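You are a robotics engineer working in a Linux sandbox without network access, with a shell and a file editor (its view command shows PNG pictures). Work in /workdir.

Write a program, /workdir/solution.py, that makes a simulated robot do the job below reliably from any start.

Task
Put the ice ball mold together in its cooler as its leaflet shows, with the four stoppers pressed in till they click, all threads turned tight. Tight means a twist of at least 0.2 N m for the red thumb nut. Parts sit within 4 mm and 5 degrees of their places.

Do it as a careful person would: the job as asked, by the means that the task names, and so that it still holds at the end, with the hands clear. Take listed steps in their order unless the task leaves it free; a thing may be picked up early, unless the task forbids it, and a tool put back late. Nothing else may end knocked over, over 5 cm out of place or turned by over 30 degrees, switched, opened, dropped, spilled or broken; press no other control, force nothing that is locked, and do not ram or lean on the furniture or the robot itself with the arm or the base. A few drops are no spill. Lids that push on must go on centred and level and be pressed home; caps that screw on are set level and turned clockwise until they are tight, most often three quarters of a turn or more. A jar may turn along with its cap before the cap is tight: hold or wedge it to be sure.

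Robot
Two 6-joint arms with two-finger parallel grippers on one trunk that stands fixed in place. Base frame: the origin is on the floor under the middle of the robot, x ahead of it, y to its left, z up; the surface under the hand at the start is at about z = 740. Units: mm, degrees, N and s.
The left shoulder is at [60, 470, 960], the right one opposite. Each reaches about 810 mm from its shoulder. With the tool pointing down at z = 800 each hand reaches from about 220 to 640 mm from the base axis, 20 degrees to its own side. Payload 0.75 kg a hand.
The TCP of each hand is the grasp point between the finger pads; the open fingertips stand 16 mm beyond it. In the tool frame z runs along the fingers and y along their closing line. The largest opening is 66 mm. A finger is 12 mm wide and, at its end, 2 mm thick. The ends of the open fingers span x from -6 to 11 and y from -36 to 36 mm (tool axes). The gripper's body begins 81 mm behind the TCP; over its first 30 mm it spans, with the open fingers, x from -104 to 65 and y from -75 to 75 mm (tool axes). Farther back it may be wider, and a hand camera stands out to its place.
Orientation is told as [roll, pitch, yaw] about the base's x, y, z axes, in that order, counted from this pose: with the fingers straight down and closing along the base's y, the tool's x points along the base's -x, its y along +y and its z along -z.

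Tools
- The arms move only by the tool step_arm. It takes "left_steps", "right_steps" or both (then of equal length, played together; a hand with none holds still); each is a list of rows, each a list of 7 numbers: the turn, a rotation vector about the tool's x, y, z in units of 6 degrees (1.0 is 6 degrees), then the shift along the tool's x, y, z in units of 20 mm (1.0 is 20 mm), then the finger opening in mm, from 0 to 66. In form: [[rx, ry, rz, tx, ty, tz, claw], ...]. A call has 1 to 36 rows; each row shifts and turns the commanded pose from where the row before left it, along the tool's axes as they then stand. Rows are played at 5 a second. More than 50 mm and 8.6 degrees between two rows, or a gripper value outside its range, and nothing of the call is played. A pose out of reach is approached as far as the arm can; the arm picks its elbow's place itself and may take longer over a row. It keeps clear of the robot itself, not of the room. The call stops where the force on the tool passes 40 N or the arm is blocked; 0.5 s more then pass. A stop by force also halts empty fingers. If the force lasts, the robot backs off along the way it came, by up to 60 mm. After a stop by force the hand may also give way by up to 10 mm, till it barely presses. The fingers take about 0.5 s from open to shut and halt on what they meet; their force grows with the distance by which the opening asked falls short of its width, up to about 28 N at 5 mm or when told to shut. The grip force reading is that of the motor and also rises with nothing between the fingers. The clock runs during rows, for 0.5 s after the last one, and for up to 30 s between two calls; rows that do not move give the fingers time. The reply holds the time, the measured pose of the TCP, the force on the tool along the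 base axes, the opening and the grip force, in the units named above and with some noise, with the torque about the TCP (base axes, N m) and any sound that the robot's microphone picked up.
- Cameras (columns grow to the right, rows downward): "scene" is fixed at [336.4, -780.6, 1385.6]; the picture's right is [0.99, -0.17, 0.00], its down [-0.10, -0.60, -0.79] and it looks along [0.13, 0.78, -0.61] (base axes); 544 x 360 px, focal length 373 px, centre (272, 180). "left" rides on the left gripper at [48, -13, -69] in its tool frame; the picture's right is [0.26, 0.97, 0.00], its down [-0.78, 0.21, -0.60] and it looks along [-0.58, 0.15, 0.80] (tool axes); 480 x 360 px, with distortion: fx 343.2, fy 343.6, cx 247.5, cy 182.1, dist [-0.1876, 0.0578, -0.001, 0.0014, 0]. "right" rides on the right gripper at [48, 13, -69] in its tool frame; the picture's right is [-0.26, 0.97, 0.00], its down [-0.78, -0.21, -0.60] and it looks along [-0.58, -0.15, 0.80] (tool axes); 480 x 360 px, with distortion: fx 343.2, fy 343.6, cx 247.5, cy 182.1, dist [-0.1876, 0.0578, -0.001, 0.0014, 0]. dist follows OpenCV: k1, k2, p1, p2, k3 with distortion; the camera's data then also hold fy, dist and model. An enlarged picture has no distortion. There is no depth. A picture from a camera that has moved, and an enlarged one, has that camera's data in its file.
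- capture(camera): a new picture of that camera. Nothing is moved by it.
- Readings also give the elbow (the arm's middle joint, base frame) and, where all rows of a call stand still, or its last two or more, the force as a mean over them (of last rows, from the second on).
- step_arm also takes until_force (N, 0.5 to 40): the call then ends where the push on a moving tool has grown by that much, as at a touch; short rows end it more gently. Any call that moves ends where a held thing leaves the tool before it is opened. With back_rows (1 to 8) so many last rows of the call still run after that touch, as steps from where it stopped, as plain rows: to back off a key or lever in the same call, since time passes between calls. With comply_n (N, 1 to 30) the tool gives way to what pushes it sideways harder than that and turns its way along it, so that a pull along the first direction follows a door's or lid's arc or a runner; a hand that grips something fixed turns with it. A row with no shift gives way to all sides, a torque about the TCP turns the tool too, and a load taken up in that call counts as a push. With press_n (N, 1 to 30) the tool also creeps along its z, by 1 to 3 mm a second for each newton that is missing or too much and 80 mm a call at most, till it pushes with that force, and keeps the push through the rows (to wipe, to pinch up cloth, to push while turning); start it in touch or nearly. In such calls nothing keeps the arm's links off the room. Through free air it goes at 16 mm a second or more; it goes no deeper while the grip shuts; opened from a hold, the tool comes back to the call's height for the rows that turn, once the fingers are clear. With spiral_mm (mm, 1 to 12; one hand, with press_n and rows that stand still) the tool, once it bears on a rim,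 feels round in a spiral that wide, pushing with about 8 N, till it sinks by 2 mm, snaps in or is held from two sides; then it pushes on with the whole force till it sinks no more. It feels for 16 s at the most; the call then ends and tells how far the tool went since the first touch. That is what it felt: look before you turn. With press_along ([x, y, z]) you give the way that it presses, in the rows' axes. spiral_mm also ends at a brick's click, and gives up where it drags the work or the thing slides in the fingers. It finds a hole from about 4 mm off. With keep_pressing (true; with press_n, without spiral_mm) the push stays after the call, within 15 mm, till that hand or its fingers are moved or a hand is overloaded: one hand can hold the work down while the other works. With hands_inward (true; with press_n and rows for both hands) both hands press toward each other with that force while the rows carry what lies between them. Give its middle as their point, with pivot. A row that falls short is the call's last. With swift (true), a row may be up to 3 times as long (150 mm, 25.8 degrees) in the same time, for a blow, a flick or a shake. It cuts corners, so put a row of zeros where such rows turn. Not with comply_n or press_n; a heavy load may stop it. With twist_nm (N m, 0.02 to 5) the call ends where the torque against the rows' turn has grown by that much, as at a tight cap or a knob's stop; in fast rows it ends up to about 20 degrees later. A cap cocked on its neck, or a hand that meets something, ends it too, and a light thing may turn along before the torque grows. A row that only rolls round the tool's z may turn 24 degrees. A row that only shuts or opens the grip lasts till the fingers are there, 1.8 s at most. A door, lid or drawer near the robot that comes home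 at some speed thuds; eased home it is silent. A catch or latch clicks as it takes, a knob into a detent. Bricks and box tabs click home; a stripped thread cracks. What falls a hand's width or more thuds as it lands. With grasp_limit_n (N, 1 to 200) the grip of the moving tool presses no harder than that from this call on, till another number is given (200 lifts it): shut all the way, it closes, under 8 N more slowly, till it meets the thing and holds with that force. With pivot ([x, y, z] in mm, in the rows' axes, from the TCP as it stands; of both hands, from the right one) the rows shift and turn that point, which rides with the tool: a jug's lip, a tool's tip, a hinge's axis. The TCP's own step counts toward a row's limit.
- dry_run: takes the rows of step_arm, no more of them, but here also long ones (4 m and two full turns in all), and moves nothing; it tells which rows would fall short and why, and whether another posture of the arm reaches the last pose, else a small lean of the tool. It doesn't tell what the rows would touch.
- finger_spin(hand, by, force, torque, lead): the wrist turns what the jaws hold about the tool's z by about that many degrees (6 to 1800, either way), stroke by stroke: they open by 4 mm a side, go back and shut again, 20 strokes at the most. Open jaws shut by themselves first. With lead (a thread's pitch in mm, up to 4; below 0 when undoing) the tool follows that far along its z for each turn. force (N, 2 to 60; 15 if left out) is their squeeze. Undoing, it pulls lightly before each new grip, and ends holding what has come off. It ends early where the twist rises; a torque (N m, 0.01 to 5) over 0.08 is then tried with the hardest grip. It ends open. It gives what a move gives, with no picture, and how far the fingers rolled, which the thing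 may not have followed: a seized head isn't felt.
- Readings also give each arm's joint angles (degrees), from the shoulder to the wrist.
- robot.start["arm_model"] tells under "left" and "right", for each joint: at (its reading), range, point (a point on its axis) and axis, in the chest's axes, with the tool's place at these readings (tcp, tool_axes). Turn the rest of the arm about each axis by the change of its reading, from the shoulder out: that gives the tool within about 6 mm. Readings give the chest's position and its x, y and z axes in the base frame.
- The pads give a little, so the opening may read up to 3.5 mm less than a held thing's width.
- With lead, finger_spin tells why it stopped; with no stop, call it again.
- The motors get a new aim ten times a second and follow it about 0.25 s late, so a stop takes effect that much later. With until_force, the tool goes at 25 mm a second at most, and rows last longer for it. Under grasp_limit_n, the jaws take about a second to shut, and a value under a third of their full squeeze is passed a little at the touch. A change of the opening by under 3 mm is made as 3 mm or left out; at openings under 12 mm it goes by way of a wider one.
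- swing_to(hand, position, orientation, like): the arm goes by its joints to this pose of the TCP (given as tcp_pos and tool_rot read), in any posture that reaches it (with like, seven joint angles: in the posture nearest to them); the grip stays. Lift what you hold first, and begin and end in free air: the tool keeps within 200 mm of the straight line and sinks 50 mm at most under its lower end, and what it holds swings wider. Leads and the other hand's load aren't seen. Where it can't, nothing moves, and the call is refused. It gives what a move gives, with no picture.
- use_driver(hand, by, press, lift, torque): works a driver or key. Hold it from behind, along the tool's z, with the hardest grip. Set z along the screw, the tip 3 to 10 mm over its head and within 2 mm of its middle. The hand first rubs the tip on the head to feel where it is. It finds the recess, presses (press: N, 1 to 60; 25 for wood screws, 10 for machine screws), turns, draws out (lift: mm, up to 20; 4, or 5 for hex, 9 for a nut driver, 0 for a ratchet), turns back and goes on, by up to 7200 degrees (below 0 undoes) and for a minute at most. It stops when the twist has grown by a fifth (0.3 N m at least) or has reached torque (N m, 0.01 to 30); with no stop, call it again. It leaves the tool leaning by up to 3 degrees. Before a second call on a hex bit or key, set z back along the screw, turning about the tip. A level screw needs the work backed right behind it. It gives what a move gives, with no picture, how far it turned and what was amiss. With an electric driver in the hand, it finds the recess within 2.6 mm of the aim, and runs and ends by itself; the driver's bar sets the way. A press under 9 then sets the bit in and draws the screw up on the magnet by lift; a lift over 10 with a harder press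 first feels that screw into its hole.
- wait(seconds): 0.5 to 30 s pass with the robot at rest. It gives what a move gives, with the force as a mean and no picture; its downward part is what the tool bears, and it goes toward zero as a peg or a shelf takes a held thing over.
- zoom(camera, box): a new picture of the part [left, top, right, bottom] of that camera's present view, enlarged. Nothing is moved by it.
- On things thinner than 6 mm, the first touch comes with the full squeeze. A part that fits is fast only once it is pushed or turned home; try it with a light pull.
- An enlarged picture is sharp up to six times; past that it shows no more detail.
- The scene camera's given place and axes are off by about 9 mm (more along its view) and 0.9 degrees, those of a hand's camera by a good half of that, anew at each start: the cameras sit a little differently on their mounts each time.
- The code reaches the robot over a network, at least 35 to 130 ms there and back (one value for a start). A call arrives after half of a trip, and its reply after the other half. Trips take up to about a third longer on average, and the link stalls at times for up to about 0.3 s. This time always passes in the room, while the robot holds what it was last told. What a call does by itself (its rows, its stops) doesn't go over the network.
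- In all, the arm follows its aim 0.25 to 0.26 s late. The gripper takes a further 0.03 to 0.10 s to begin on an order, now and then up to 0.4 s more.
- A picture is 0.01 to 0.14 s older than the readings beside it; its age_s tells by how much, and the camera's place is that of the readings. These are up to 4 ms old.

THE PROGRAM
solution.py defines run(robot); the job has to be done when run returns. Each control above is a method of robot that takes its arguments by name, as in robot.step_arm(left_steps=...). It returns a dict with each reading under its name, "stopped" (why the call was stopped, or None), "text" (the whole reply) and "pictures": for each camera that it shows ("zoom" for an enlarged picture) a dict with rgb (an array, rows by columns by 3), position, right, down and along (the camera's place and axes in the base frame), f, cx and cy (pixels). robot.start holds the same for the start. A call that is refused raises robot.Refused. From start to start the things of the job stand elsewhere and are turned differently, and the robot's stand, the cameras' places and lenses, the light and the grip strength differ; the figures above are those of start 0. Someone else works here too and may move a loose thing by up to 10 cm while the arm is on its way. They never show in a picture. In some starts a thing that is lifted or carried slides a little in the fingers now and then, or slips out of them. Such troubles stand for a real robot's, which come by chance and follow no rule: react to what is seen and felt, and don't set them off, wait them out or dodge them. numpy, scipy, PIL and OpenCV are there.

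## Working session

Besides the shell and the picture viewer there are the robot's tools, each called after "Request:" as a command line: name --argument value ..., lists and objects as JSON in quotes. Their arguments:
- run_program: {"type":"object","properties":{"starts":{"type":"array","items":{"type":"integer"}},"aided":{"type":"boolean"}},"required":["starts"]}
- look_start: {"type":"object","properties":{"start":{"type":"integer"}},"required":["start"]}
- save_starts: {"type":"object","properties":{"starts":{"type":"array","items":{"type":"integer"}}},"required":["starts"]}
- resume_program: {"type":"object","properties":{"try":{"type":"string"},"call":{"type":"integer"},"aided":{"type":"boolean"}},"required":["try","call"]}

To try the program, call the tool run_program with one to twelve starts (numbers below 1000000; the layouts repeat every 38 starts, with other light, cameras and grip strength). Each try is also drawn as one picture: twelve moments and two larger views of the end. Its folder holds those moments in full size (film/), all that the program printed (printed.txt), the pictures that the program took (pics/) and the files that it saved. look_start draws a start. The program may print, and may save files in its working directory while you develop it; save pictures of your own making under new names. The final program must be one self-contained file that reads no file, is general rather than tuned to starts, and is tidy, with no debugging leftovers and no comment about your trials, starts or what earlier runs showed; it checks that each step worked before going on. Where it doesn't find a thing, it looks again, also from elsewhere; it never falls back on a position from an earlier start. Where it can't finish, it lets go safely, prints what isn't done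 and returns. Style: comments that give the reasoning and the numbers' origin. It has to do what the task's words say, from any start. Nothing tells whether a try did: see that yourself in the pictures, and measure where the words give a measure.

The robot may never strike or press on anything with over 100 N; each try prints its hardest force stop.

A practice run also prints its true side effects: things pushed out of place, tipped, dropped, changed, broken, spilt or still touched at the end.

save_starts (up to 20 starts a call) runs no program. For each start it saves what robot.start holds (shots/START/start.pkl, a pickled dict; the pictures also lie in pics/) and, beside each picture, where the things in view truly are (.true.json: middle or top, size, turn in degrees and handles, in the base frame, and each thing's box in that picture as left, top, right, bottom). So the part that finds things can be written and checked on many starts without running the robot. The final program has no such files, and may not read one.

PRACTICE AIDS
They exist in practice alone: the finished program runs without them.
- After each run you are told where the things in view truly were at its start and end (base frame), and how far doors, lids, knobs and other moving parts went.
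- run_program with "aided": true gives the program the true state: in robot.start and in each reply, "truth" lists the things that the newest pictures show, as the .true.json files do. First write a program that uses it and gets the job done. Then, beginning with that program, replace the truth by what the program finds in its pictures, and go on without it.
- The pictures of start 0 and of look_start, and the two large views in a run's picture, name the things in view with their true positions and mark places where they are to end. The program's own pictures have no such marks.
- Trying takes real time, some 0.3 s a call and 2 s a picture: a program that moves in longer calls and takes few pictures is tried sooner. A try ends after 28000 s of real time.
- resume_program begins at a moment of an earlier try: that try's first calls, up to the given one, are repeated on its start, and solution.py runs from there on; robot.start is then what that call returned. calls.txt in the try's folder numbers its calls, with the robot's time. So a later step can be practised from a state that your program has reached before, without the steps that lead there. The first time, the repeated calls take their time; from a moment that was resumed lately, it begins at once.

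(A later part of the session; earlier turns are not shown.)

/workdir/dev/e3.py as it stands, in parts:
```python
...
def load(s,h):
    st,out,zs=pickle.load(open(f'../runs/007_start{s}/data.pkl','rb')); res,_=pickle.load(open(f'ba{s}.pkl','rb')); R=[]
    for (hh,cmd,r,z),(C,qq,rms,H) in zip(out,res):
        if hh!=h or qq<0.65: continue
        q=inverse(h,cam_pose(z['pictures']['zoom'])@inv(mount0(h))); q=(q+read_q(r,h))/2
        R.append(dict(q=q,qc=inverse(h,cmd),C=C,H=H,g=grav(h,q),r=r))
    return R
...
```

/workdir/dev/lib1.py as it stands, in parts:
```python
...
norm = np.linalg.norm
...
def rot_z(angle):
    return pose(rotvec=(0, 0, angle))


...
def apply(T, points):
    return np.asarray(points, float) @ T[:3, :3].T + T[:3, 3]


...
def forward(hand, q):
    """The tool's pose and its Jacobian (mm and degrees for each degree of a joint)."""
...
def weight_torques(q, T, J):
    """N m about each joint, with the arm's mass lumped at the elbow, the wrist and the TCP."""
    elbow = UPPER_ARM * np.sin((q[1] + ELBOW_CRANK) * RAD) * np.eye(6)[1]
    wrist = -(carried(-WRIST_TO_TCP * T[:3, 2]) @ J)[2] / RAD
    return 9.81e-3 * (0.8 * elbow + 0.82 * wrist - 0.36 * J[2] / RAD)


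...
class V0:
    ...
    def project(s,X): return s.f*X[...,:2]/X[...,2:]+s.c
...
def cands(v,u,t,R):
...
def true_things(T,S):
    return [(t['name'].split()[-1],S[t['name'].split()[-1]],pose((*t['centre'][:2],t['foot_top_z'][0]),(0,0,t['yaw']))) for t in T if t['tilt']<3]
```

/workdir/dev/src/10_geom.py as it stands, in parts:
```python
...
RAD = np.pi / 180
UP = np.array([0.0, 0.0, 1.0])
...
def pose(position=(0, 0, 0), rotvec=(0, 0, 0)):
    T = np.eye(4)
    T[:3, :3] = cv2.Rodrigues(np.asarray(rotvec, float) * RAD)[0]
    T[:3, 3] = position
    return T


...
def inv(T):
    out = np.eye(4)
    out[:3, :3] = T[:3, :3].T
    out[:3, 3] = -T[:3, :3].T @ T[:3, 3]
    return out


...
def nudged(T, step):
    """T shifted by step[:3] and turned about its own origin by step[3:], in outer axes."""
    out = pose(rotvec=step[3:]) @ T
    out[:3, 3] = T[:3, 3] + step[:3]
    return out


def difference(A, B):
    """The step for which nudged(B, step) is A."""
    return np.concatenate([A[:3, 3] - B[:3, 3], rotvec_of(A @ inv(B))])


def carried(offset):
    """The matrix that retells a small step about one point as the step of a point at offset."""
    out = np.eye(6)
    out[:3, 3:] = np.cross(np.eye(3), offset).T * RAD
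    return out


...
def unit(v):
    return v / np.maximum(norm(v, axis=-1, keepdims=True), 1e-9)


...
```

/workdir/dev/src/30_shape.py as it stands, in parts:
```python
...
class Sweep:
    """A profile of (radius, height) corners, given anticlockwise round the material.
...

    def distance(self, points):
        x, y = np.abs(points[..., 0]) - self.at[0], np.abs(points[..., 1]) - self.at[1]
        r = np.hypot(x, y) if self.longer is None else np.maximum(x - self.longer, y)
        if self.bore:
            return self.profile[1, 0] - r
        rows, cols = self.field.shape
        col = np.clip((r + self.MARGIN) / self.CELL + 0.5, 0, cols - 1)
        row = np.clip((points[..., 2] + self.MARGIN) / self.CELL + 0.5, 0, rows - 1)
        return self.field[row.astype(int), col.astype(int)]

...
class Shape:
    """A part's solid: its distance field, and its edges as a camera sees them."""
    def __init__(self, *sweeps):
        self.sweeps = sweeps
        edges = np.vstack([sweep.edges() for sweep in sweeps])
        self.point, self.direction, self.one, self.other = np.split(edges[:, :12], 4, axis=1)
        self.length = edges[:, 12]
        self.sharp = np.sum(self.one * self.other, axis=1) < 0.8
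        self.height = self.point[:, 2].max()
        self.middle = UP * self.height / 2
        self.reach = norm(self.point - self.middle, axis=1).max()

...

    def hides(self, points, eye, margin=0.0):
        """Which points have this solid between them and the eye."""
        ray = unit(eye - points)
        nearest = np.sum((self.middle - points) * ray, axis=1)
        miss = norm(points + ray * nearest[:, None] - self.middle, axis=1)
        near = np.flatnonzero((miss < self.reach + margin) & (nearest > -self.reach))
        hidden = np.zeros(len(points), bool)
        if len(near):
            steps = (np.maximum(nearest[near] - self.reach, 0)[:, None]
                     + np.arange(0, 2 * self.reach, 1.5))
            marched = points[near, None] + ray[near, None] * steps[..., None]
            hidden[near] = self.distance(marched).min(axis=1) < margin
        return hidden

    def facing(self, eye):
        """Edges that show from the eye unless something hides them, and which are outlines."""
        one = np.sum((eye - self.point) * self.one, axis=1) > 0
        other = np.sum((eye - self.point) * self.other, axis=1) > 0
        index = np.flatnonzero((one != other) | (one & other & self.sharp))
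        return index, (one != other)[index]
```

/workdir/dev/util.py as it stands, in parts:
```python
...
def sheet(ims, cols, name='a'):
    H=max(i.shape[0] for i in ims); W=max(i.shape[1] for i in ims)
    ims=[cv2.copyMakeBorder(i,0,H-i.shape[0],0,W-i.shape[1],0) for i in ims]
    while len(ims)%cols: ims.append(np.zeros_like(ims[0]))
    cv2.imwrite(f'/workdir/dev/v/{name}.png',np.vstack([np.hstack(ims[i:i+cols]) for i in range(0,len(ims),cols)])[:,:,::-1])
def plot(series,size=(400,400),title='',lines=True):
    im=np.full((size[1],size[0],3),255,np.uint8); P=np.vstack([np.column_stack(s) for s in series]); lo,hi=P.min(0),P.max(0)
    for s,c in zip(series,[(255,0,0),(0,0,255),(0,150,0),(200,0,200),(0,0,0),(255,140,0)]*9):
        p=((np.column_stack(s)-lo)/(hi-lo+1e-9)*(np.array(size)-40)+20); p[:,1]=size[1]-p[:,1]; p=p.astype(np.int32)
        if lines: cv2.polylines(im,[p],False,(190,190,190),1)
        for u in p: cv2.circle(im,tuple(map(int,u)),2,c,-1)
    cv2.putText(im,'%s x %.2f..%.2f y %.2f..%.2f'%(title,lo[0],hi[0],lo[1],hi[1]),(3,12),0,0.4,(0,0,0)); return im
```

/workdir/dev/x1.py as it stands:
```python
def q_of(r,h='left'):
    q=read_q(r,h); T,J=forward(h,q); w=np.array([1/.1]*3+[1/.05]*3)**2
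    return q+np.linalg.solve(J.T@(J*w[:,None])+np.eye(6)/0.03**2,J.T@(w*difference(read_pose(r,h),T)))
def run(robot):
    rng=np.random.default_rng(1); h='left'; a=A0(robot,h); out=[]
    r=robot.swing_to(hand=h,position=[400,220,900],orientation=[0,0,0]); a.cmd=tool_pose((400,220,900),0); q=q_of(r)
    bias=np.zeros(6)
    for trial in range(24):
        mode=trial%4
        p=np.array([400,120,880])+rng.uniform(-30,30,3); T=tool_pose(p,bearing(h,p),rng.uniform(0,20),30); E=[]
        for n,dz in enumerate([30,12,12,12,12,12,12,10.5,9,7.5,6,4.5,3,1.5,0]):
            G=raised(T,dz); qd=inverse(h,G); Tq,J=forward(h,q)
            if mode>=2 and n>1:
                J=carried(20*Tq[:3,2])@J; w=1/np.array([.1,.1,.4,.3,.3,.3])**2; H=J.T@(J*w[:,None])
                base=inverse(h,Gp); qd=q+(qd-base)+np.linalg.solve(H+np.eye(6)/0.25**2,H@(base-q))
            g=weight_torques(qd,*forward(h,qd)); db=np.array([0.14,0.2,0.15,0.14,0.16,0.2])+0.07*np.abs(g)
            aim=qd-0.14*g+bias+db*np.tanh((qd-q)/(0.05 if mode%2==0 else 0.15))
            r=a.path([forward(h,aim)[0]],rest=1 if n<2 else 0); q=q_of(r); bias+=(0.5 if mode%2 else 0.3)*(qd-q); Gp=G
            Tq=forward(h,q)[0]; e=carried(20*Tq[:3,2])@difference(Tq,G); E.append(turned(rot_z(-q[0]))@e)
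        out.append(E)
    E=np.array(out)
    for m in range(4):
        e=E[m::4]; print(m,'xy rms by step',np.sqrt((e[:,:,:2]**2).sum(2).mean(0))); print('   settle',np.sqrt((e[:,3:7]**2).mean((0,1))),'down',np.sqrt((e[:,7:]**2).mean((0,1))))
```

```bash
cd /workdir/dev; sed -n 1,12p ../runs/012_start1/calls.txt | cut -c1-250; grep -c -i "stop\|clear" ../runs/012_start1/calls.txt;  python - <<'E'
s=open('x1.py').read()
s=s.replace("    r=robot.swing_to(hand=h,","    robot.swing_to(hand='right',position=[400,-470,1020],orientation=[0,0,0])\n    r=robot.swing_to(hand=h,")
s=s.replace("rest=1 if n<2 else 0); q=q_of(r);","rest=3 if n<1 else 0); q=q_of(r); log.append((aim,qd,q,r['text']));").replace("out=[]","out=[]; log=[]")+"    pickle.dump((E,log),open('data.pkl','wb'))\n"
open('x1.py','w').write(s)
E
cat src/10_geom.py src/20_kin.py exp_common.py x1.py > ../solution.py; python -c "
from lib1 import *
T=pose((10,20,30),(10,20,30)); d=np.array([1,2,3,.1,.2,.3])*.1; o=np.array([50,60,-70.]); U=pose(o)@T
print(carried(o)@d*100, 100*difference(nudged(T,d)@inv(T)@U,U))"
```

```text
1 1.3 s swing_to
2 4.2 s step_arm
3 5.2 s step_arm
4 6.3 s step_arm
5 7.2 s step_arm
6 8.0 s step_arm
7 8.9 s step_arm
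8 9.7 s step_arm
9 10.6 s step_arm
10 11.6 s step_arm
11 12.4 s step_arm
12 13.2 s step_arm
0
[ 4.41 23.84 29.3   1.    2.    3.  ] [ 4.41 23.84 29.3   1.    2.    3.  ]
```

Request:
run_program --starts '[1]'

```text
start 1: the program ran to its end; ended at 334 s after 362 calls; force stops 0; side effects: none; picture: runs/013_start1/film.png
truly, at the start (base frame, mm): mold cooler middle [427.0, 87.0, 768.0], turned -89.0 degrees; water pan middle [386.0, -117.0, 763.0], turned -89.0 degrees; mold carrier middle [550.0, -114.0, 789.0], turned -89.0 degrees; blue mold cup middle [388.0, 430.0, 766.0], turned -89.0 degrees; white mold dome middle [468.0, 431.0, 770.0], turned -89.0 degrees; blue mold cup middle [389.0, 363.0, 766.0], turned -89.0 degrees; white mold dome middle [469.0, 364.0, 770.0], turned -89.0 degrees; blue mold cup middle [390.0, 296.0, 766.0], turned -89.0 degrees; white mold dome middle [470.0, 297.0, 770.0], turned -89.0 degrees; blue mold cup middle [392.0, 229.0, 766.0], turned -89.0 degrees; white mold dome middle [472.0, 230.0, 770.0], turned -89.0 degrees; clamp plate middle [369.0, -307.0, 761.0], turned -89.0 degrees; cooler hood middle [541.0, -304.0, 808.0], turned -89.0 degrees; orange stopper middle [548.0, 444.0, 761.0], turned -89.0 degrees; orange stopper middle [549.0, 402.0, 761.0], turned -89.0 degrees; orange stopper middle [549.0, 360.0, 761.0], turned -89.0 degrees
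truly, at the end (base frame, mm): mold cooler middle [427.0, 87.0, 768.0], turned -89.0 degrees; water pan middle [386.0, -117.0, 763.0], turned -89.0 degrees; mold carrier middle [550.0, -114.0, 789.0], turned -89.0 degrees; blue mold cup middle [388.0, 430.0, 766.0], turned -89.0 degrees; white mold dome middle [468.0, 431.0, 770.0], turned -89.0 degrees; blue mold cup middle [389.0, 363.0, 766.0], turned -89.0 degrees; white mold dome middle [469.0, 364.0, 770.0], turned -89.0 degrees; blue mold cup middle [390.0, 296.0, 766.0], turned -89.0 degrees; white mold dome middle [470.0, 297.0, 770.0], turned -89.0 degrees; blue mold cup middle [392.0, 229.0, 766.0], turned -89.0 degrees; white mold dome middle [472.0, 230.0, 770.0], turned -89.0 degrees; clamp plate middle [369.0, -307.0, 761.0], turned -89.0 degrees; cooler hood middle [541.0, -304.0, 808.0], turned -89.0 degrees; orange stopper middle [548.0, 444.0, 761.0], turned -89.0 degrees; orange stopper middle [549.0, 402.0, 761.0], turned -89.0 degrees; orange stopper middle [549.0, 360.0, 761.0], turned -89.0 degrees
0 xy rms by step [1.8  0.97 1.02 0.99 0.73 0.82 0.72 0.89 0.59 0.62 1.1  0.87 0.63 0.69 0.82]
   settle [0.57 0.59 1.   0.1  0.17 0.18] down [0.62 0.49 0.83 0.09 0.16 0.11]
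1 xy rms by step [1.3  0.88 0.67 0.86 0.81 0.72 0.64 1.44 0.85 0.51 0.65 0.69 0.72 0.68 0.69]
   settle [0.53 0.55 0.66 0.14 0.16 0.15] down [0.69 0.45 1.21 0.09 0.21 0.11]
2 xy rms by step [1.19 1.34 0.78 0.64 0.84 1.08 0.82 0.93 0.69 0.71 0.71 0.81 0.57 0.93 0.68]
   settle [0.73 0.45 0.92 0.1  0.26 0.12] down [0.55 0.53 0.75 0.11 0.21 0.11]
3 xy rms by step [2.05 1.52 1.12 0.65 0.95 0.49 0.64 1.06 1.1  1.08 1.04 0.85 0.78 1.05 0.59]
   settle [0.59 0.39 0.9  0.09 0.21 0.11] down [0.73 0.63 0.93 0.12 0.2  0.09]
```

```bash
cd /workdir/dev; cat > t.py <<'E'
from lib1 import *; from util import *
E,log=pickle.load(open(f'../runs/013_start1/data.pkl','rb')); ims=[]
A,QD,Q=(np.array([l[i] for l in log]) for i in range(3)); G=np.array([weight_torques(q,*forward('left',q)) for q in Q])
k=np.array([i for i in range(len(Q)) if i%15>=2])
for j in range(6): ims.append(plot([((A+.14*G)[k,j]-Q[k-1,j],Q[k,j]-Q[k-1,j])],(430,330),str(j),False))
sheet(ims,3)
L=(A+.14*G-Q)[k]; X=(A+.14*G)[k]-Q[k-1]; X=np.hstack([X,X**3,np.ones((len(X),1))]); R=L-X@np.linalg.lstsq(X,L,rcond=None)[0]; print(R.std(0)); print(np.corrcoef(R.T))
print(log[5][3])
E
python t.py
```

```text
[0.04 0.09 0.14 0.12 0.18 0.15]
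[[ 1.    0.03 -0.07 -0.36  0.05  0.35]
 [ 0.03  1.   -0.35 -0.03  0.27  0.06]
 [-0.07 -0.35  1.    0.01 -0.72 -0.04]
 [-0.36 -0.03  0.01  1.    0.01 -0.71]
 [ 0.05  0.27 -0.72  0.01  1.    0.08]
 [ 0.35  0.06 -0.04 -0.71  0.08  1.  ]]
t: 11.0
left_tcp_pos: [400.6, 146.6, 871.2]
left_tool_rot: [9.8, -16.4, -75.1]
left_ft_force: [2.0, -2.2, 0.1]
left_ft_torque: [-0.06, 0.04, 0.05]
left_finger_gap: 65.9
left_grasp_force: 0.1
left_joint angles: [43.5, 19.0, 0.0, 104.2, 0.0, 37.9, -30.3]
left_elbow: [172.0, 364.0, 1223.9]
right_tcp_pos: [400.0, -468.7, 1011.7]
right_tool_rot: [0.2, 1.7, 0.1]
right_ft_force: [10.5, 0.3, 2.2]
right_ft_torque: [0.05, 0.22, -0.05]
right_finger_gap: 65.9
right_grasp_force: 0.0
right_joint angles: [0.1, -1.8, 0.0, 101.4, 0.2, 82.1, 0.0]
right_elbow: [110.2, -470.0, 1262.0]
left joints allow a turn about the tool's z of: [140.0, -200.0]
chest position: [0.1, 0.0, 959.9]
chest axes: [[1.0, 0.0, 0.0], [0.0, 1.0, 0.0], [0.0, 0.0, 1.0]]
```

View /workdir/dev/v/a.png

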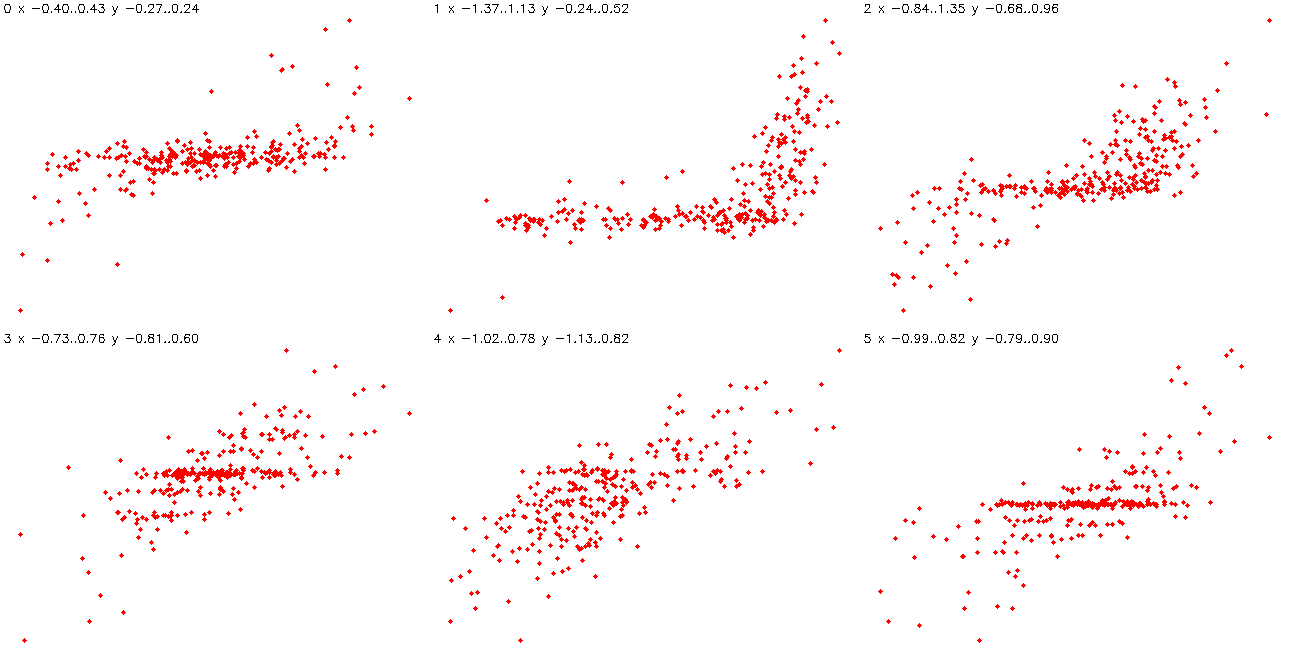

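```bash
cd /workdir/dev
python -c "
import pickle; s=pickle.load(open('../shots/1/start.pkl','rb')); print(s['right_tcp_pos'],s['left_tcp_pos'])"
cat > t.py <<'E'
from lib1 import *; from util import *
ims=[]
for s in (0,1,8,34):
    st,out,zs=pickle.load(open(f'../runs/007_start{s}/data.pkl','rb')); res,_=pickle.load(open(f'ba{s}.pkl','rb'))
    X,Y=np.meshgrid(np.arange(850,200,-1.5),np.arange(650,-700,-1.5),indexing='ij'); P=np.dstack([X,Y,0*X+748]); acc=0;W=1e-9
    for (h,cmd,r,z),(C,q,rms,H) in zip(out,res):
        if q<0.65: continue
        v=V0(z['pictures']['zoom'],h); Xc=apply(inv(C),P); u=v.project(Xc).astype(np.float32)
        w=cv2.remap(v.ok,u,None,0)*(Xc[...,2]>0)*((C[2,3]-748)/norm(Xc,axis=2))**12; acc=acc+cv2.remap(v.rgb,u,None,1)*w[...,None]; W=W+w
    ims.append((acc/W[...,None]).astype(np.uint8))
pickle.dump(ims,open('mos.pkl','wb')); sheet(ims,2)
E
python t.py
```

```text
[351.9, -1.1, 961.3] [410.3, 299.3, 1056.0]
```

View /workdir/dev/v/a.png

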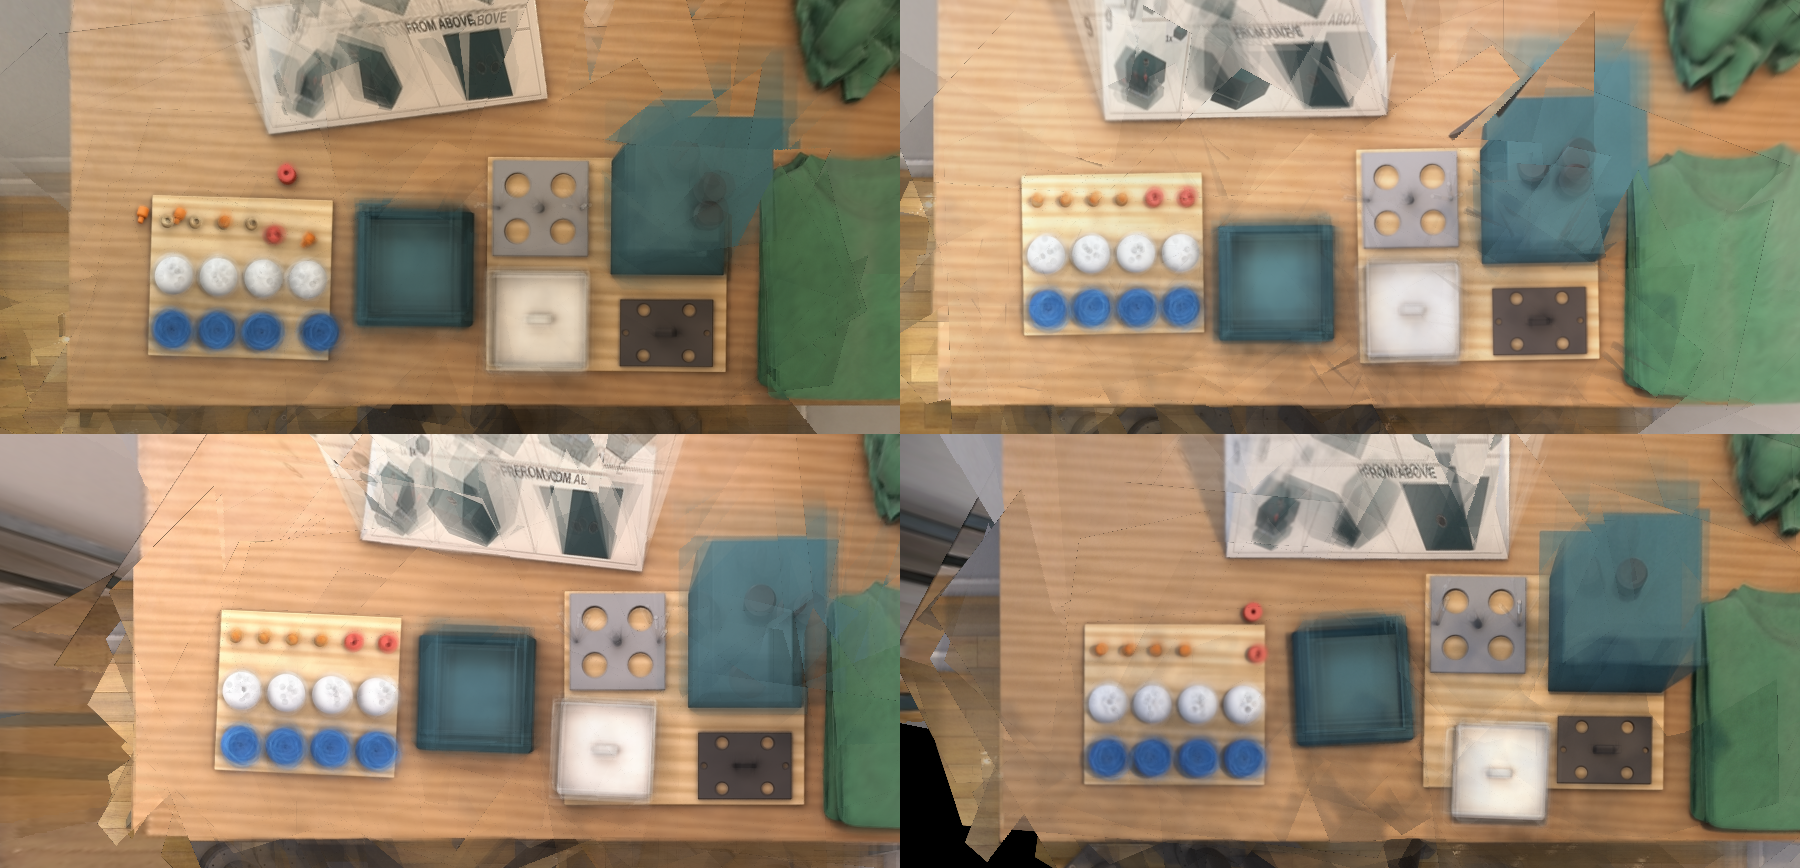

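```bash
cd /workdir/dev; export OMP_NUM_THREADS=1 OPENBLAS_NUM_THREADS=1; cat > t.py <<'E'
from lib1 import *; from util import *; import json,collections
ims=pickle.load(open('mos.pkl','rb'))
init={0:[(241,277,-1.5),(607,264,0)],1:[(213,254,1),(577,254,1)],2:[(308,259,-2.5),(685,264,0)],3:[(274,270,0),(644,248,-.5)]}
for k,im in enumerate(ims):
    v=V0(dict(rgb=im,f=1,cx=0,cy=0))
    for (cx,cy,a),(w,h) in zip(init[k],((90,80),(119,107))):
        x=np.array([cx,cy,-a,w,h],float); s=np.linspace(-.95,.95,40); o=np.ones(40)
        def pts(x):
            R=rot_z(x[2])[:2,:2]; P=np.vstack([np.c_[s,o],np.c_[s,-o],np.c_[o,s],np.c_[-o,s]])*x[3:]; return P@R.T+x[:2],np.repeat([[1,0],[1,0],[0,1],[0,1]],40,0)@R.T
        for R in (4,2,2):
            u,t=pts(x); n,d,ww=cands(v,u,t,R); tg=u+n*d[:,:1]; x=least_squares(lambda x:((pts(x)[0]-tg)*n).sum(1)*ww[:,0],x,loss='cauchy',f_scale=.3).x
        print(k,850-1.5*x[1],650-1.5*x[0],-x[2],x[3:]*3)
print(collections.Counter((t['tilt'],t['foot_top_z'][0]) for s in range(38) for t in json.load(open(f'../shots/{s}/pics/000_scene.true.json'))['things'] if 'stopper' in t['name']))
E
python t.py
```

```text
0 434.4348718294333 290.13500513217974 -1.639065871331141 [270.46 240.09]
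0 454.0853381988662 -259.3707839765542 -0.43499506991362086 [359.3  320.06]
1 469.8723000822864 331.4638488465513 0.9922485529448519 [270.24 239.67]
1 469.49794662243966 -215.96264371483903 1.0895637644383398 [359.08 319.93]
2 461.2493678577067 188.90030315410706 -2.557609176085979 [269.96 240.11]
2 454.9335361323872 -375.7061494028003 -0.07491201755846127 [359.89 319.81]
3 444.9737118886305 238.9136513168903 -0.161364101838476 [270.4 240.2]
3 478.99452763457566 -315.9174387387534 -0.7346018122772773 [359.4  319.68]
Counter({(0, 750.0): 51, (90, 748.0): 29, (90, 746.0): 11, (90, 737.0): 8, (90, 740.0): 5, (89, 746.0): 4, (90, 747.0): 2, (92, 747.0): 1, (90, 739.0): 1, (90, 738.0): 1, (90, 745.0): 1})
```

```bash
cd /workdir/dev; python - <<'E'
s=open('src/10_geom.py').read()
s=s[s.index('# -----'):]
open('src/10_geom.py','w').write(s)
E
cat > src/00_head.py <<'E'
"""Puts the ice ball mold together in its cooler."""

from functools import cached_property, lru_cache
from itertools import product

import cv2
import numpy as np
from scipy.spatial.transform import Rotation

E
cat > src/35_kinds.py <<'E'
# ----------------------------------------------------------------------------
# The kit. Sizes were measured in the cameras' pictures. A part's origin is the
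# middle of its underside, and its x axis runs along its tab or through its rods.
# ----------------------------------------------------------------------------

TABLE, BOARD = 740.0, 8.0
MOLD_AT, ROD_AT = (34.0, 34.0), (61.0, 0.0)


class Kind:
    """A sort of thing. It looks the same after a turn by `period`, which is 0 if it is round.

    `rests` are the ways it can lie, each as its tilt and its origin's height over the ground.
    """

    def __init__(self, name, colour, period, *sweeps, rests=((0, 0),)):
        self.name, self.colour, self.period, self.rests = name, colour, period, rests
        self.shape = Shape(*sweeps)
        self.body = sweeps[0]
        self.radius = self.body.profile[:, 0].max()

    def __repr__(self):
        return self.name


def block(radius, bottom, top, longer=None, at=(0, 0)):
    return Sweep([(0, bottom), (radius, bottom), (radius, top), (0, top)], longer, at)


def bore(radius, top, at):
    return Sweep([(radius + 1, top), (radius, top), (radius, 0), (radius + 1, 0)], None, at, True)


COOLER = Kind("cooler", "teal", 90,
              Sweep([(0, 0), (85, 0), (85, 48), (75.3, 48), (75.3, 56), (72.4, 56), (72.4, 10),
                     (0, 10)], 0))
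PAN = Kind("water pan", "white", 180,
           Sweep([(0, 0), (71, 0), (71, 30), (69, 30), (69, 2), (0, 2)], 0),
           block(5.6, 2, 28.3, 13.8))
CARRIER = Kind("carrier", "grey", 180,
               block(71, 0, 5.7, 0), bore(18.6, 5.7, MOLD_AT), block(6.6, 5.7, 39.3),
               Sweep([(0, 5.7), (3, 5.7), (3, 81), (2, 82), (0, 82)], at=ROD_AT))
CUP = Kind("cup", "blue", 0,
           Sweep([(0, 0), (18, 0), (18, 5.5), (28, 5.5), (28, 29.4), (24.3, 29.4), (24.3, 36),
                  (21.3, 36), (20, 26), (0, 14)]),
           rests=((0, 0), (90, 28), (180, 36)))
DOME = Kind("dome", "white", 0,
            Sweep([(0, 0), (28, 0), (28, 18.6), (27.1, 21), (23.8, 28), (21, 32.2), (8.1, 32.2),
                   (8.1, 45), (3.8, 45), (3.8, 30)]),
            rests=((0, 0), (90, 28)))
PLATE = Kind("clamp plate", "black", 180,
             block(50, 0, 5, 20), bore(8.8, 5, MOLD_AT), bore(3.7, 5, ROD_AT),
             block(5.1, 5, 26, 12.2))
NUT = Kind("thumb nut", "red", 0,
           Sweep([(3.4, 0), (7.9, 0), (7.9, 6), (12.9, 6), (12.9, 15.3), (3.4, 15.3), (3.4, 0.1)]),
           rests=((0, 0), (90, 13), (180, 15.3)))
STOPPER = Kind("stopper", "orange", 0,
               Sweep([(0, 0), (3, 0), (4, 2), (4, 10.4), (8, 10.4), (8, 22), (7, 23), (0, 23)]),
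               rests=((0, 2), (90, 8), (180, 23)))
HOOD = Kind("hood", "teal", 90,
            Sweep([(0, 86), (76, 86), (76, 0), (85, 0), (85, 95.2), (0, 95.2)], 0),
            Sweep([(0, 95.2), (8.6, 95.2), (8.6, 104), (15.7, 106), (15.7, 118), (13.7, 120),
                   (0, 120)]))
SMALL_BOARD = Kind("small board", "birch", 180, block(120, 0, BOARD, 15))
LARGE_BOARD = Kind("large board", "birch", 180, block(160, 0, BOARD, 20))
SOCKET = Kind("socket", None, 0, Sweep([(0, 0), (8.7, 0), (8.7, 12), (5, 12), (5, 2), (0, 2)]))
BOARDS = (SMALL_BOARD, LARGE_BOARD)
KIT = {COOLER: 1, PAN: 1, CARRIER: 1, PLATE: 1, HOOD: 1, CUP: 4, DOME: 4, NUT: 2, STOPPER: 4,
       SMALL_BOARD: 1, LARGE_BOARD: 1, SOCKET: 4}


# ----------------------------------------------------------------------------
# The gripper, in tool axes. The fingers are wedges whose tips toe in a little.
# ----------------------------------------------------------------------------

FINGERTIP, WIDE_OPEN = 16.0, 66.0


def finger_point(gap, side, back, across, out):
    """`back` mm behind the tip; `across` runs from 0 to 1 along x, `out` from pad to back."""
    x = (1 - across) * (-1.1 - 0.355 * back) + across * (8.8 + 0.2 * back)
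    y = gap / 2 + (1 - out) * 0.1 * back + out * (2 + 0.435 * back)
    return np.array([x, side * y, FINGERTIP - back])


def box_skin(*spans):
    """Points about 12 mm apart on a box."""
    grid = np.array(list(product(*(np.linspace(a, b, int((b - a) / 12) + 2) for a, b in spans))))
    return grid[((grid == grid.min(0)) | (grid == grid.max(0))).any(axis=1)]


@lru_cache(maxsize=None)
def finger_skin(gap, side):
    rim = [(a, o) for a in np.linspace(0, 1, 5) for o in (0, 1)] + [(0, 0.5), (1, 0.5)]
    return np.array([finger_point(gap, side, back, across, out) for across, out in rim
                     for back in (0, 3, 6, 10, 15, 20, 26, 33, 41, 50, 60, 70, 82)])


# The fingers' rail, a bracket behind it, the hand's camera and the wrist, each 5 mm oversize.
RAIL = box_skin((-33, 41), (-80, 80), (-106, -76))
HAND_BODY = (RAIL, box_skin((-117, -20), (-27, 27), (-150, -90)),
             box_skin((25, 70), (-35, 35), (-105, -55)), box_skin((-35, 35), (-40, 40), (-230, -106)))


class FingerEdges:
    """The edges that outline both fingertips in the hand's own camera; used like a Shape."""

    middle = UP * FINGERTIP

    def __init__(self, gap):
        ends = [((2, 0, 0), (26, 0, 0), (-1, 0, 0)), ((2, 1, 1), (26, 1, 1), (1, 1, 0)),
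                ((0, 0.15, 0), (0, 0.85, 0), (0, -1, 0))]
        rows = []
        for side, (a, b, out) in product((1, -1), ends):
            a, b = finger_point(gap, side, *a), finger_point(gap, side, *b)
            rows += [np.r_[point, unit(b - a), np.multiply(out, (1, side, 1))]
                     for point in np.linspace(a, b, int(norm(b - a)))]
        self.point, self.direction, self.outward = np.split(np.array(rows), 3, axis=1)
        self.length = np.ones(len(rows))

    def facing(self, eye):
        return np.arange(len(self.point)), self.length > 0

    def hides(self, points, eye):
        return np.zeros(len(points), bool)


E
python - <<'E'
s=open('src/30_shape.py').read()
s=s.replace('''        self.sharp = np.sum''','''        self.outward = unit(self.one + self.other)
        self.sharp = np.sum''')
a=s.index('    def hides('); b=s.index('    def facing(')
s=s[:a]+'''    def hides(self, points, eye, margin=0.0):
        """Which points have this solid between them and the eye, by marching along the rays."""
        ray = unit(eye - points) + 1e-9
        walls = (self.bounds[:, None] - points) / ray
        begin = np.maximum(walls.min(axis=0).max(axis=1), 0)
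        end = walls.max(axis=0).min(axis=1)
        near = np.flatnonzero(end > begin)
        hidden = np.zeros(len(points), bool)
        if len(near):
            counts = ((end - begin)[near] / 1.2).astype(int) + 1
            which = np.repeat(near, counts)
            steps = 1.2 * (np.arange(len(which)) - np.repeat(np.cumsum(counts) - counts, counts))
            marched = points[which] + ray[which] * (begin[which] + steps)[:, None]
            hidden[which[self.distance(marched) < margin]] = True
        return hidden

'''+s[b:]
s=s.replace('''        self.middle = UP''','''        self.bounds = np.array([self.point.min(axis=0) - 1, self.point.max(axis=0) + 1])
        self.middle = UP''')
open('src/30_shape.py','w').write(s)
E
cat > src/40_view.py <<'E'
# ----------------------------------------------------------------------------
# Pictures. Colour tells roughly where a thing is; its edges tell exactly.
# ----------------------------------------------------------------------------


def ramp(value, none, full):
    return np.clip((value - none) / (full - none), 0, 1)


class View:
    """One picture without distortion. Points are given in the camera's axes."""

    def __init__(self, picture):
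        self.f = picture["f"]
        self.centre = np.array([picture["cx"], picture["cy"]]) - 0.5
        self.image = cv2.GaussianBlur(np.asarray(picture["rgb"], np.float32), (0, 0), 0.7)
        self.size = np.array(self.image.shape[1::-1])
        self.clear = np.zeros(self.image.shape[:2], np.uint8)
        self.clear[4:-4, 4:-4] = 1

    def project(self, points):
        return self.f * points[..., :2] / np.maximum(points[..., 2:], 1.0) + self.centre

    def cover(self, points, margin):
        """Blanks out what a convex body hides, and `margin` pixels round it."""
        points = points[points[:, 2] > 5]
        if len(points) > 2:
            hull = cv2.convexHull(np.clip(self.project(points), -2e4, 2e4).astype(np.int32))
            cv2.fillConvexPoly(self.clear, hull, 0)
            cv2.polylines(self.clear, [hull], True, 0, 2 * int(margin) + 1)

    @staticmethod
    def sample(layer, pixels, how=cv2.INTER_LINEAR):
        grid = np.clip(pixels, -2e4, 2e4).astype(np.float32)
        if grid.ndim == 3:
            return cv2.remap(layer, grid, None, how, borderMode=cv2.BORDER_REPLICATE)
        return View.sample(layer, grid[None], how)[0] if len(grid) else layer[0, :0]

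    @cached_property
    def colours(self):
        """For each colour, how much each pixel looks like it (0 to 1).

        The limits are log ratios to green, which shade and exposure leave alone. They lie
        midway between the kit's colours and the wood's, which is at about 0.27 and -0.32.
        """
        log = np.log(cv2.GaussianBlur(self.image, (0, 0), 0.7) + 8)
        light, red, blue = log[..., 1], log[..., 0] - log[..., 1], log[..., 2] - log[..., 1]
        wood = (abs(red - 0.27) < 0.15) & (abs(blue + 0.34) < 0.16) & (light > 4.3)
        wood_light = np.median(light[wood]) if wood.mean() > 0.03 else 5.0
        bright = light - np.float32(wood_light)
        neutral = ramp(red - blue, 0.42, 0.28) * ramp(red, -0.18, -0.08)
        teal = ramp(red, -0.04, -0.14) * ramp(blue, -0.2, -0.1) * ramp(blue, 0.26, 0.18)
        return {"teal": teal,
                "blue": ramp(red, -0.1, -0.2) * ramp(blue, 0.14, 0.24),
                "red": ramp(red, 0.38, 0.52) * ramp(red + blue, 0.15, 0.35),
                "orange": (ramp(red - blue + 0.3 * ramp(self.image[..., 0], 235, 252), 0.85, 1.1)
                           * ramp(red + blue, 0.3, 0.1) * ramp(bright + red, -0.9, -0.5)),
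                "white": neutral * ramp(bright, -0.3, 0.05),
                "grey": neutral * ramp(bright, -0.7, -0.4) * ramp(bright, 0.55, 0.25),
                "black": ramp(red - blue, 0.6, 0.4) * (1 - teal) * ramp(bright, -0.05, -0.35),
                "birch": ramp(red - blue, 0.2, 0.35) * ramp(red + blue, 0.08, -0.2)}

    @cached_property
    def grain(self):
        """Edge directions as doubled angles, so that light-to-dark and dark-to-light agree."""
        dx, dy = (cv2.Sobel(self.image, -1, *order) / 8 for order in ((1, 0), (0, 1)))
        xx, yy, xy = (np.einsum("ijk,ijk->ij", a, b) for a, b in ((dx, dx), (dy, dy), (dx, dy)))
        weight = self.clear / (xx + yy + 100)
        return cv2.GaussianBlur(np.dstack([(xx - yy) * weight, 2 * xy * weight]), (0, 0), 2)

    def best_shift(self, pixels, normals, colour, reach):
        """The shift within reach that lays an outline on edges with the colour just inside."""
        keep = np.linspace(0, len(pixels) - 1, min(len(pixels), 80)).astype(int)
        pixels, normals = pixels[keep], normals[keep]
        steps = np.linspace(-reach, reach, 2 * min(int(reach / 2) + 1, 20) + 1)
        shifts = np.dstack(np.meshgrid(steps, steps)).reshape(-1, 2)
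        moved = pixels + shifts[:, None]
        nx, ny = normals.T
        score = np.einsum("ijk,kj->i", self.sample(self.grain, moved), [nx * nx - ny * ny, 2 * nx * ny])
        inside, outside = (self.sample(self.colours[colour], moved + d * normals) for d in (-3, 3))
        score += 0.1 * ((inside - outside) * self.sample(self.clear, moved)).sum(axis=1)
        return shifts[np.argmax(score / len(pixels) - 0.02 * (norm(shifts, axis=1) / reach) ** 2)]

    def edges_across(self, pixels, normals, reach):
        """The four strongest edges within reach along each normal: offsets and weights."""
        steps = np.arange(-reach - 1, reach + 1.01, 0.5)
        lines = pixels[:, None] + steps[:, None] * normals[:, None]
        along = normals[:, None, ::-1] * (1, -1)
        profile = sum(self.sample(self.image, lines + a * along, cv2.INTER_CUBIC)
                      for a in (-1.5, 0, 1.5)) / 3
        slope = norm(profile[:, 2:] - profile[:, :-2], axis=2)
        before, here, after = slope[:, :-2], slope[:, 1:-1], slope[:, 2:]
        peak = (here > before) & (here >= after)
        offset = steps[2:-2] + peak * (before - after) / np.minimum(before - 2 * here + after, -1e-6) / 4
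        # A slope of 5 grey levels a pixel is about twice the cameras' grain.
        weight = peak * here ** 2 / (here ** 2 + 25) * here / (slope.max(1, keepdims=True) + 1e-6)
        best = np.argsort(-weight, axis=1)[:, :4]
        return np.take_along_axis(offset, best, 1), np.take_along_axis(weight, best, 1)

    def likely_places(self, camera, kind, ground):
        """Poses in the base frame, best first, where the kind's footprint has its colour.

        The colour is laid onto the levels of the body's bottom and top; only the footprint
        has it on both.
        """
        cell = min(kind.radius / 5, 4.0)
        aim = camera[:3, 3] + camera[:3, 2] * (camera[2, 3] - ground) / max(-camera[2, 2], 0.5)
        span = min(norm(aim - camera[:3, 3]) * self.size[0] / self.f, 450) + kind.radius
        xs, ys = (np.arange(max(middle - span, low), min(middle + span, high), cell)
                  for middle, (low, high) in zip(aim, WORKSPACE))
        if min(len(xs), len(ys)) < 10:
            return []
        heights = kind.body.profile[kind.body.profile[:, 0] == kind.radius, 1]
        back, layers = inv(camera), []
        for z in (heights.min(), heights.max()):
            pixels = self.project(apply(back, UP * (ground + z)) + xs[:, None, None] * back[:3, 0]
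                                  + ys[:, None] * back[:3, 1])
            layers.append((self.sample(self.colours[kind.colour], pixels) - 0.5)
                          * self.sample(self.clear, pixels))
        carved = np.minimum(*layers)
        yaws = np.arange(0, 180 if kind.body.longer else 90, 7.5) if kind.period else [0]
        scores = np.array([cv2.filter2D(carved, -1, footprint(kind, yaw, cell),
                                        borderType=cv2.BORDER_CONSTANT) for yaw in yaws])
        best, places = scores.max(axis=0), []
        while best.max() > (0.05 if kind in BOARDS else 0.3) and len(places) < KIT[kind] + 2:
            i, j = np.unravel_index(best.argmax(), best.shape)
            places.append(pose((xs[i], ys[j], ground), UP * yaws[scores[:, i, j].argmax()]))
            cv2.circle(best, (int(j), int(i)), int(1.6 * kind.radius / cell), 0, -1)
        return places


# The part of the table that the hands can get at, as spans of x and y.
WORKSPACE = ((230, 800), (-650, 650))


@lru_cache(maxsize=None)
def footprint(kind, yaw, cell):
    """A filter that gives the mean over a footprint less the mean over a band round it."""
    n = int((kind.shape.reach + 16) / cell) if kind.period else int(kind.radius / cell) + 3
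    x, y = np.mgrid[-n:n + 1, -n:n + 1] * cell
    points = apply(rot_z(-yaw), np.dstack([x, y, 0 * x]))
    beyond = kind.body.radius_of(points) - kind.radius
    inside, band = beyond <= 0, beyond <= 3 * cell
    for sweep in kind.shape.sweeps:
        if sweep.bore:
            inside &= sweep.distance(points) > 0
    band &= ~inside
    return (inside / inside.sum() - band / band.sum()).astype(np.float32)


class Sighting:
    """A solid's pose before the camera, found by laying its edges on those of the picture.

    `spread` is the covariance of the guess, and `others` are the solids that may hide this
    one. Afterwards `share` is how much of the outline is in view, `support` how much of that
    lies on edges, `fill` how much of it has the colour inside, and `information` the inverse
    covariance that the picture alone gives to `step`, the way from the guess to `pose`.
    """

    def __init__(self, view, shape, colour, guess, spread, others=()):
        self.view, self.shape, self.colour, self.others = view, shape, colour, others
        self.pose, self.step, self.information = guess, np.zeros(6), np.zeros((6, 6))
        self.share = self.support = self.fill = self.score = self.surprise = 0.0
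        if not self._choose_edges():
            return
        pixels, normals, J = self._lay_out()
        reach = 3 * np.sqrt(np.mean(np.sum(J @ spread * J, axis=1)))
        if reach > 6:
            middle = np.repeat([apply(guess, shape.point[self.index].mean(axis=0))], 2, axis=0)
            M = self._jacobian(middle, np.eye(2))
            gain = spread @ M.T @ np.linalg.inv(M @ spread @ M.T + np.eye(2))
            self.step = gain @ view.best_shift(pixels[self.outline], normals[self.outline],
                                               colour, min(reach, 90))
            reach = 2 * np.sqrt(np.mean(np.sum(J @ (spread - gain @ M @ spread) * J, axis=1)))
        # The models are true to about 0.25 mm, and an edge is found to about 0.6 pixels.
        self.blur = max(0.6, 0.25 * view.f / norm(apply(guess, shape.middle)))
        stiffness = np.linalg.inv(spread)
        reach = np.clip(reach, 5 * self.blur, 20 * self.blur)
        for reach in np.geomspace(reach, 3 * self.blur, 2 + int(reach / self.blur / 7)):
            self.pose = nudged(guess, self.step)
            if norm(difference(self.pose, self.chosen_at)) > 3 and not self._choose_edges():
                return
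            self._improve(stiffness, reach)
        self.pose = nudged(guess, self.step)
        self.surprise = self.step @ stiffness @ self.step
        self._judge()

    def _choose_edges(self):
        """Spreads points over the edges that are in view; tells whether there are enough."""
        view, shape, T = self.view, self.shape, self.pose
        eye = inv(T)[:3, 3]
        index, outline = shape.facing(eye)
        points = apply(T, shape.point[index])
        sideways = norm(np.cross(shape.direction[index], unit(shape.point[index] - eye)), axis=1)
        run = np.cumsum(shape.length[index] * sideways * view.f / norm(points, axis=1))
        shown = view.sample(view.clear, view.project(points)) * (points[:, 2] > 20) > 0
        spacing = max(2.5, np.diff(run, prepend=0)[shown].sum() / 250)
        keep = np.diff(run // spacing, prepend=0) > 0
        whole = np.count_nonzero(keep & outline)
        keep = np.flatnonzero(keep & shown)
        keep = keep[~shape.hides((shape.point + 0.5 * shape.outward)[index[keep]], eye)]
        for other, back in self.others:
            if len(keep):
                keep = keep[~other.hides(apply(back, points[keep] - 2 * unit(points[keep])), back[:3, 3])]
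        self.index, self.outline, self.chosen_at = index[keep], outline[keep], T
        self.share = self.outline.sum() / whole if self.outline.sum() >= 10 else 0.0
        return self.share > 0

    def _jacobian(self, points, normals):
        """How far each point's picture moves along its normal for a step of the pose."""
        slant = -np.sum(normals * points[:, :2], axis=1) / points[:, 2]
        shift = self.view.f / points[:, 2:] * np.column_stack([normals, slant])
        return np.hstack([shift, np.cross(points - self.pose[:3, 3], shift) * RAD])

    def _lay_out(self):
        points = apply(self.pose, self.shape.point[self.index])
        pixels = self.view.project(points)
        along, out = (self.view.project(points + 0.1 * way[self.index] @ self.pose[:3, :3].T) - pixels
                      for way in (self.shape.direction, self.shape.outward))
        normals = unit(along)[:, ::-1] * (1, -1)
        normals[np.sum(normals * out, axis=1) < 0] *= -1
        return pixels, normals, self._jacobian(points, normals)

    def _improve(self, stiffness, reach):
        """Least squares in which each point's pull is shared out among the edges near it."""
        pixels, normals, J = self._lay_out()
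        offsets, weights = self.view.edges_across(pixels, normals, reach)
        if reach > 4 * self.blur:
            inside = pixels[:, None] + (offsets[..., None] - 2.5) * normals[:, None]
            coloured = self.view.sample(self.view.colours[self.colour], inside)
            weights *= np.where(self.outline[:, None], 0.3 + 0.7 * coloured, 0.4)
        offsets += (J @ self.step)[:, None]
        for width in np.geomspace(reach / 2, max(reach / 5, self.blur), 6):
            miss = offsets - (J @ self.step)[:, None]
            pull = weights * np.exp(-0.5 * (miss / width) ** 2)
            # Neighbouring points err together, so about four of them count as one.
            pull /= (pull.sum(axis=1, keepdims=True) + 0.1) * 4 * width * self.blur
            self.information = J.T @ (J * pull.sum(axis=1, keepdims=True))
            self.step = self.step + np.linalg.solve(
                self.information + stiffness, J.T @ (pull * miss).sum(axis=1) - stiffness @ self.step)

    def _judge(self):
        view = self.view
        pixels, normals, _ = self._lay_out()
        offsets, weights = view.edges_across(pixels, normals, 3 * self.blur)
        match = (weights * np.exp(-0.5 * (offsets / (1.5 * self.blur)) ** 2)).max(axis=1)
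        self.fill, leak = (view.sample(view.colours[self.colour], pixels + d * normals)[self.outline].mean()
                           for d in (-2 - self.blur, 2 + self.blur))
        self.support = match[self.outline].mean()
        self.score = (self.support + match.mean()) / 2 + 0.3 * (self.fill - leak - 1)


E
python - <<'E'
s=open('src/30_shape.py').read()
s=s.replace('''    def distance(self, points):
        x, y = np.abs(points[..., 0]) - self.at[0], np.abs(points[..., 1]) - self.at[1]
        r = np.hypot(x, y) if self.longer is None else np.maximum(x - self.longer, y)
''','''    def radius_of(self, points):
        x, y = np.abs(points[..., 0]) - self.at[0], np.abs(points[..., 1]) - self.at[1]
        return np.sqrt(x * x + y * y) if self.longer is None else np.maximum(x - self.longer, y)

    def distance(self, points):
        r = self.radius_of(points)
''')
open('src/30_shape.py','w').write(s)
E
```

```text
(no output)
```

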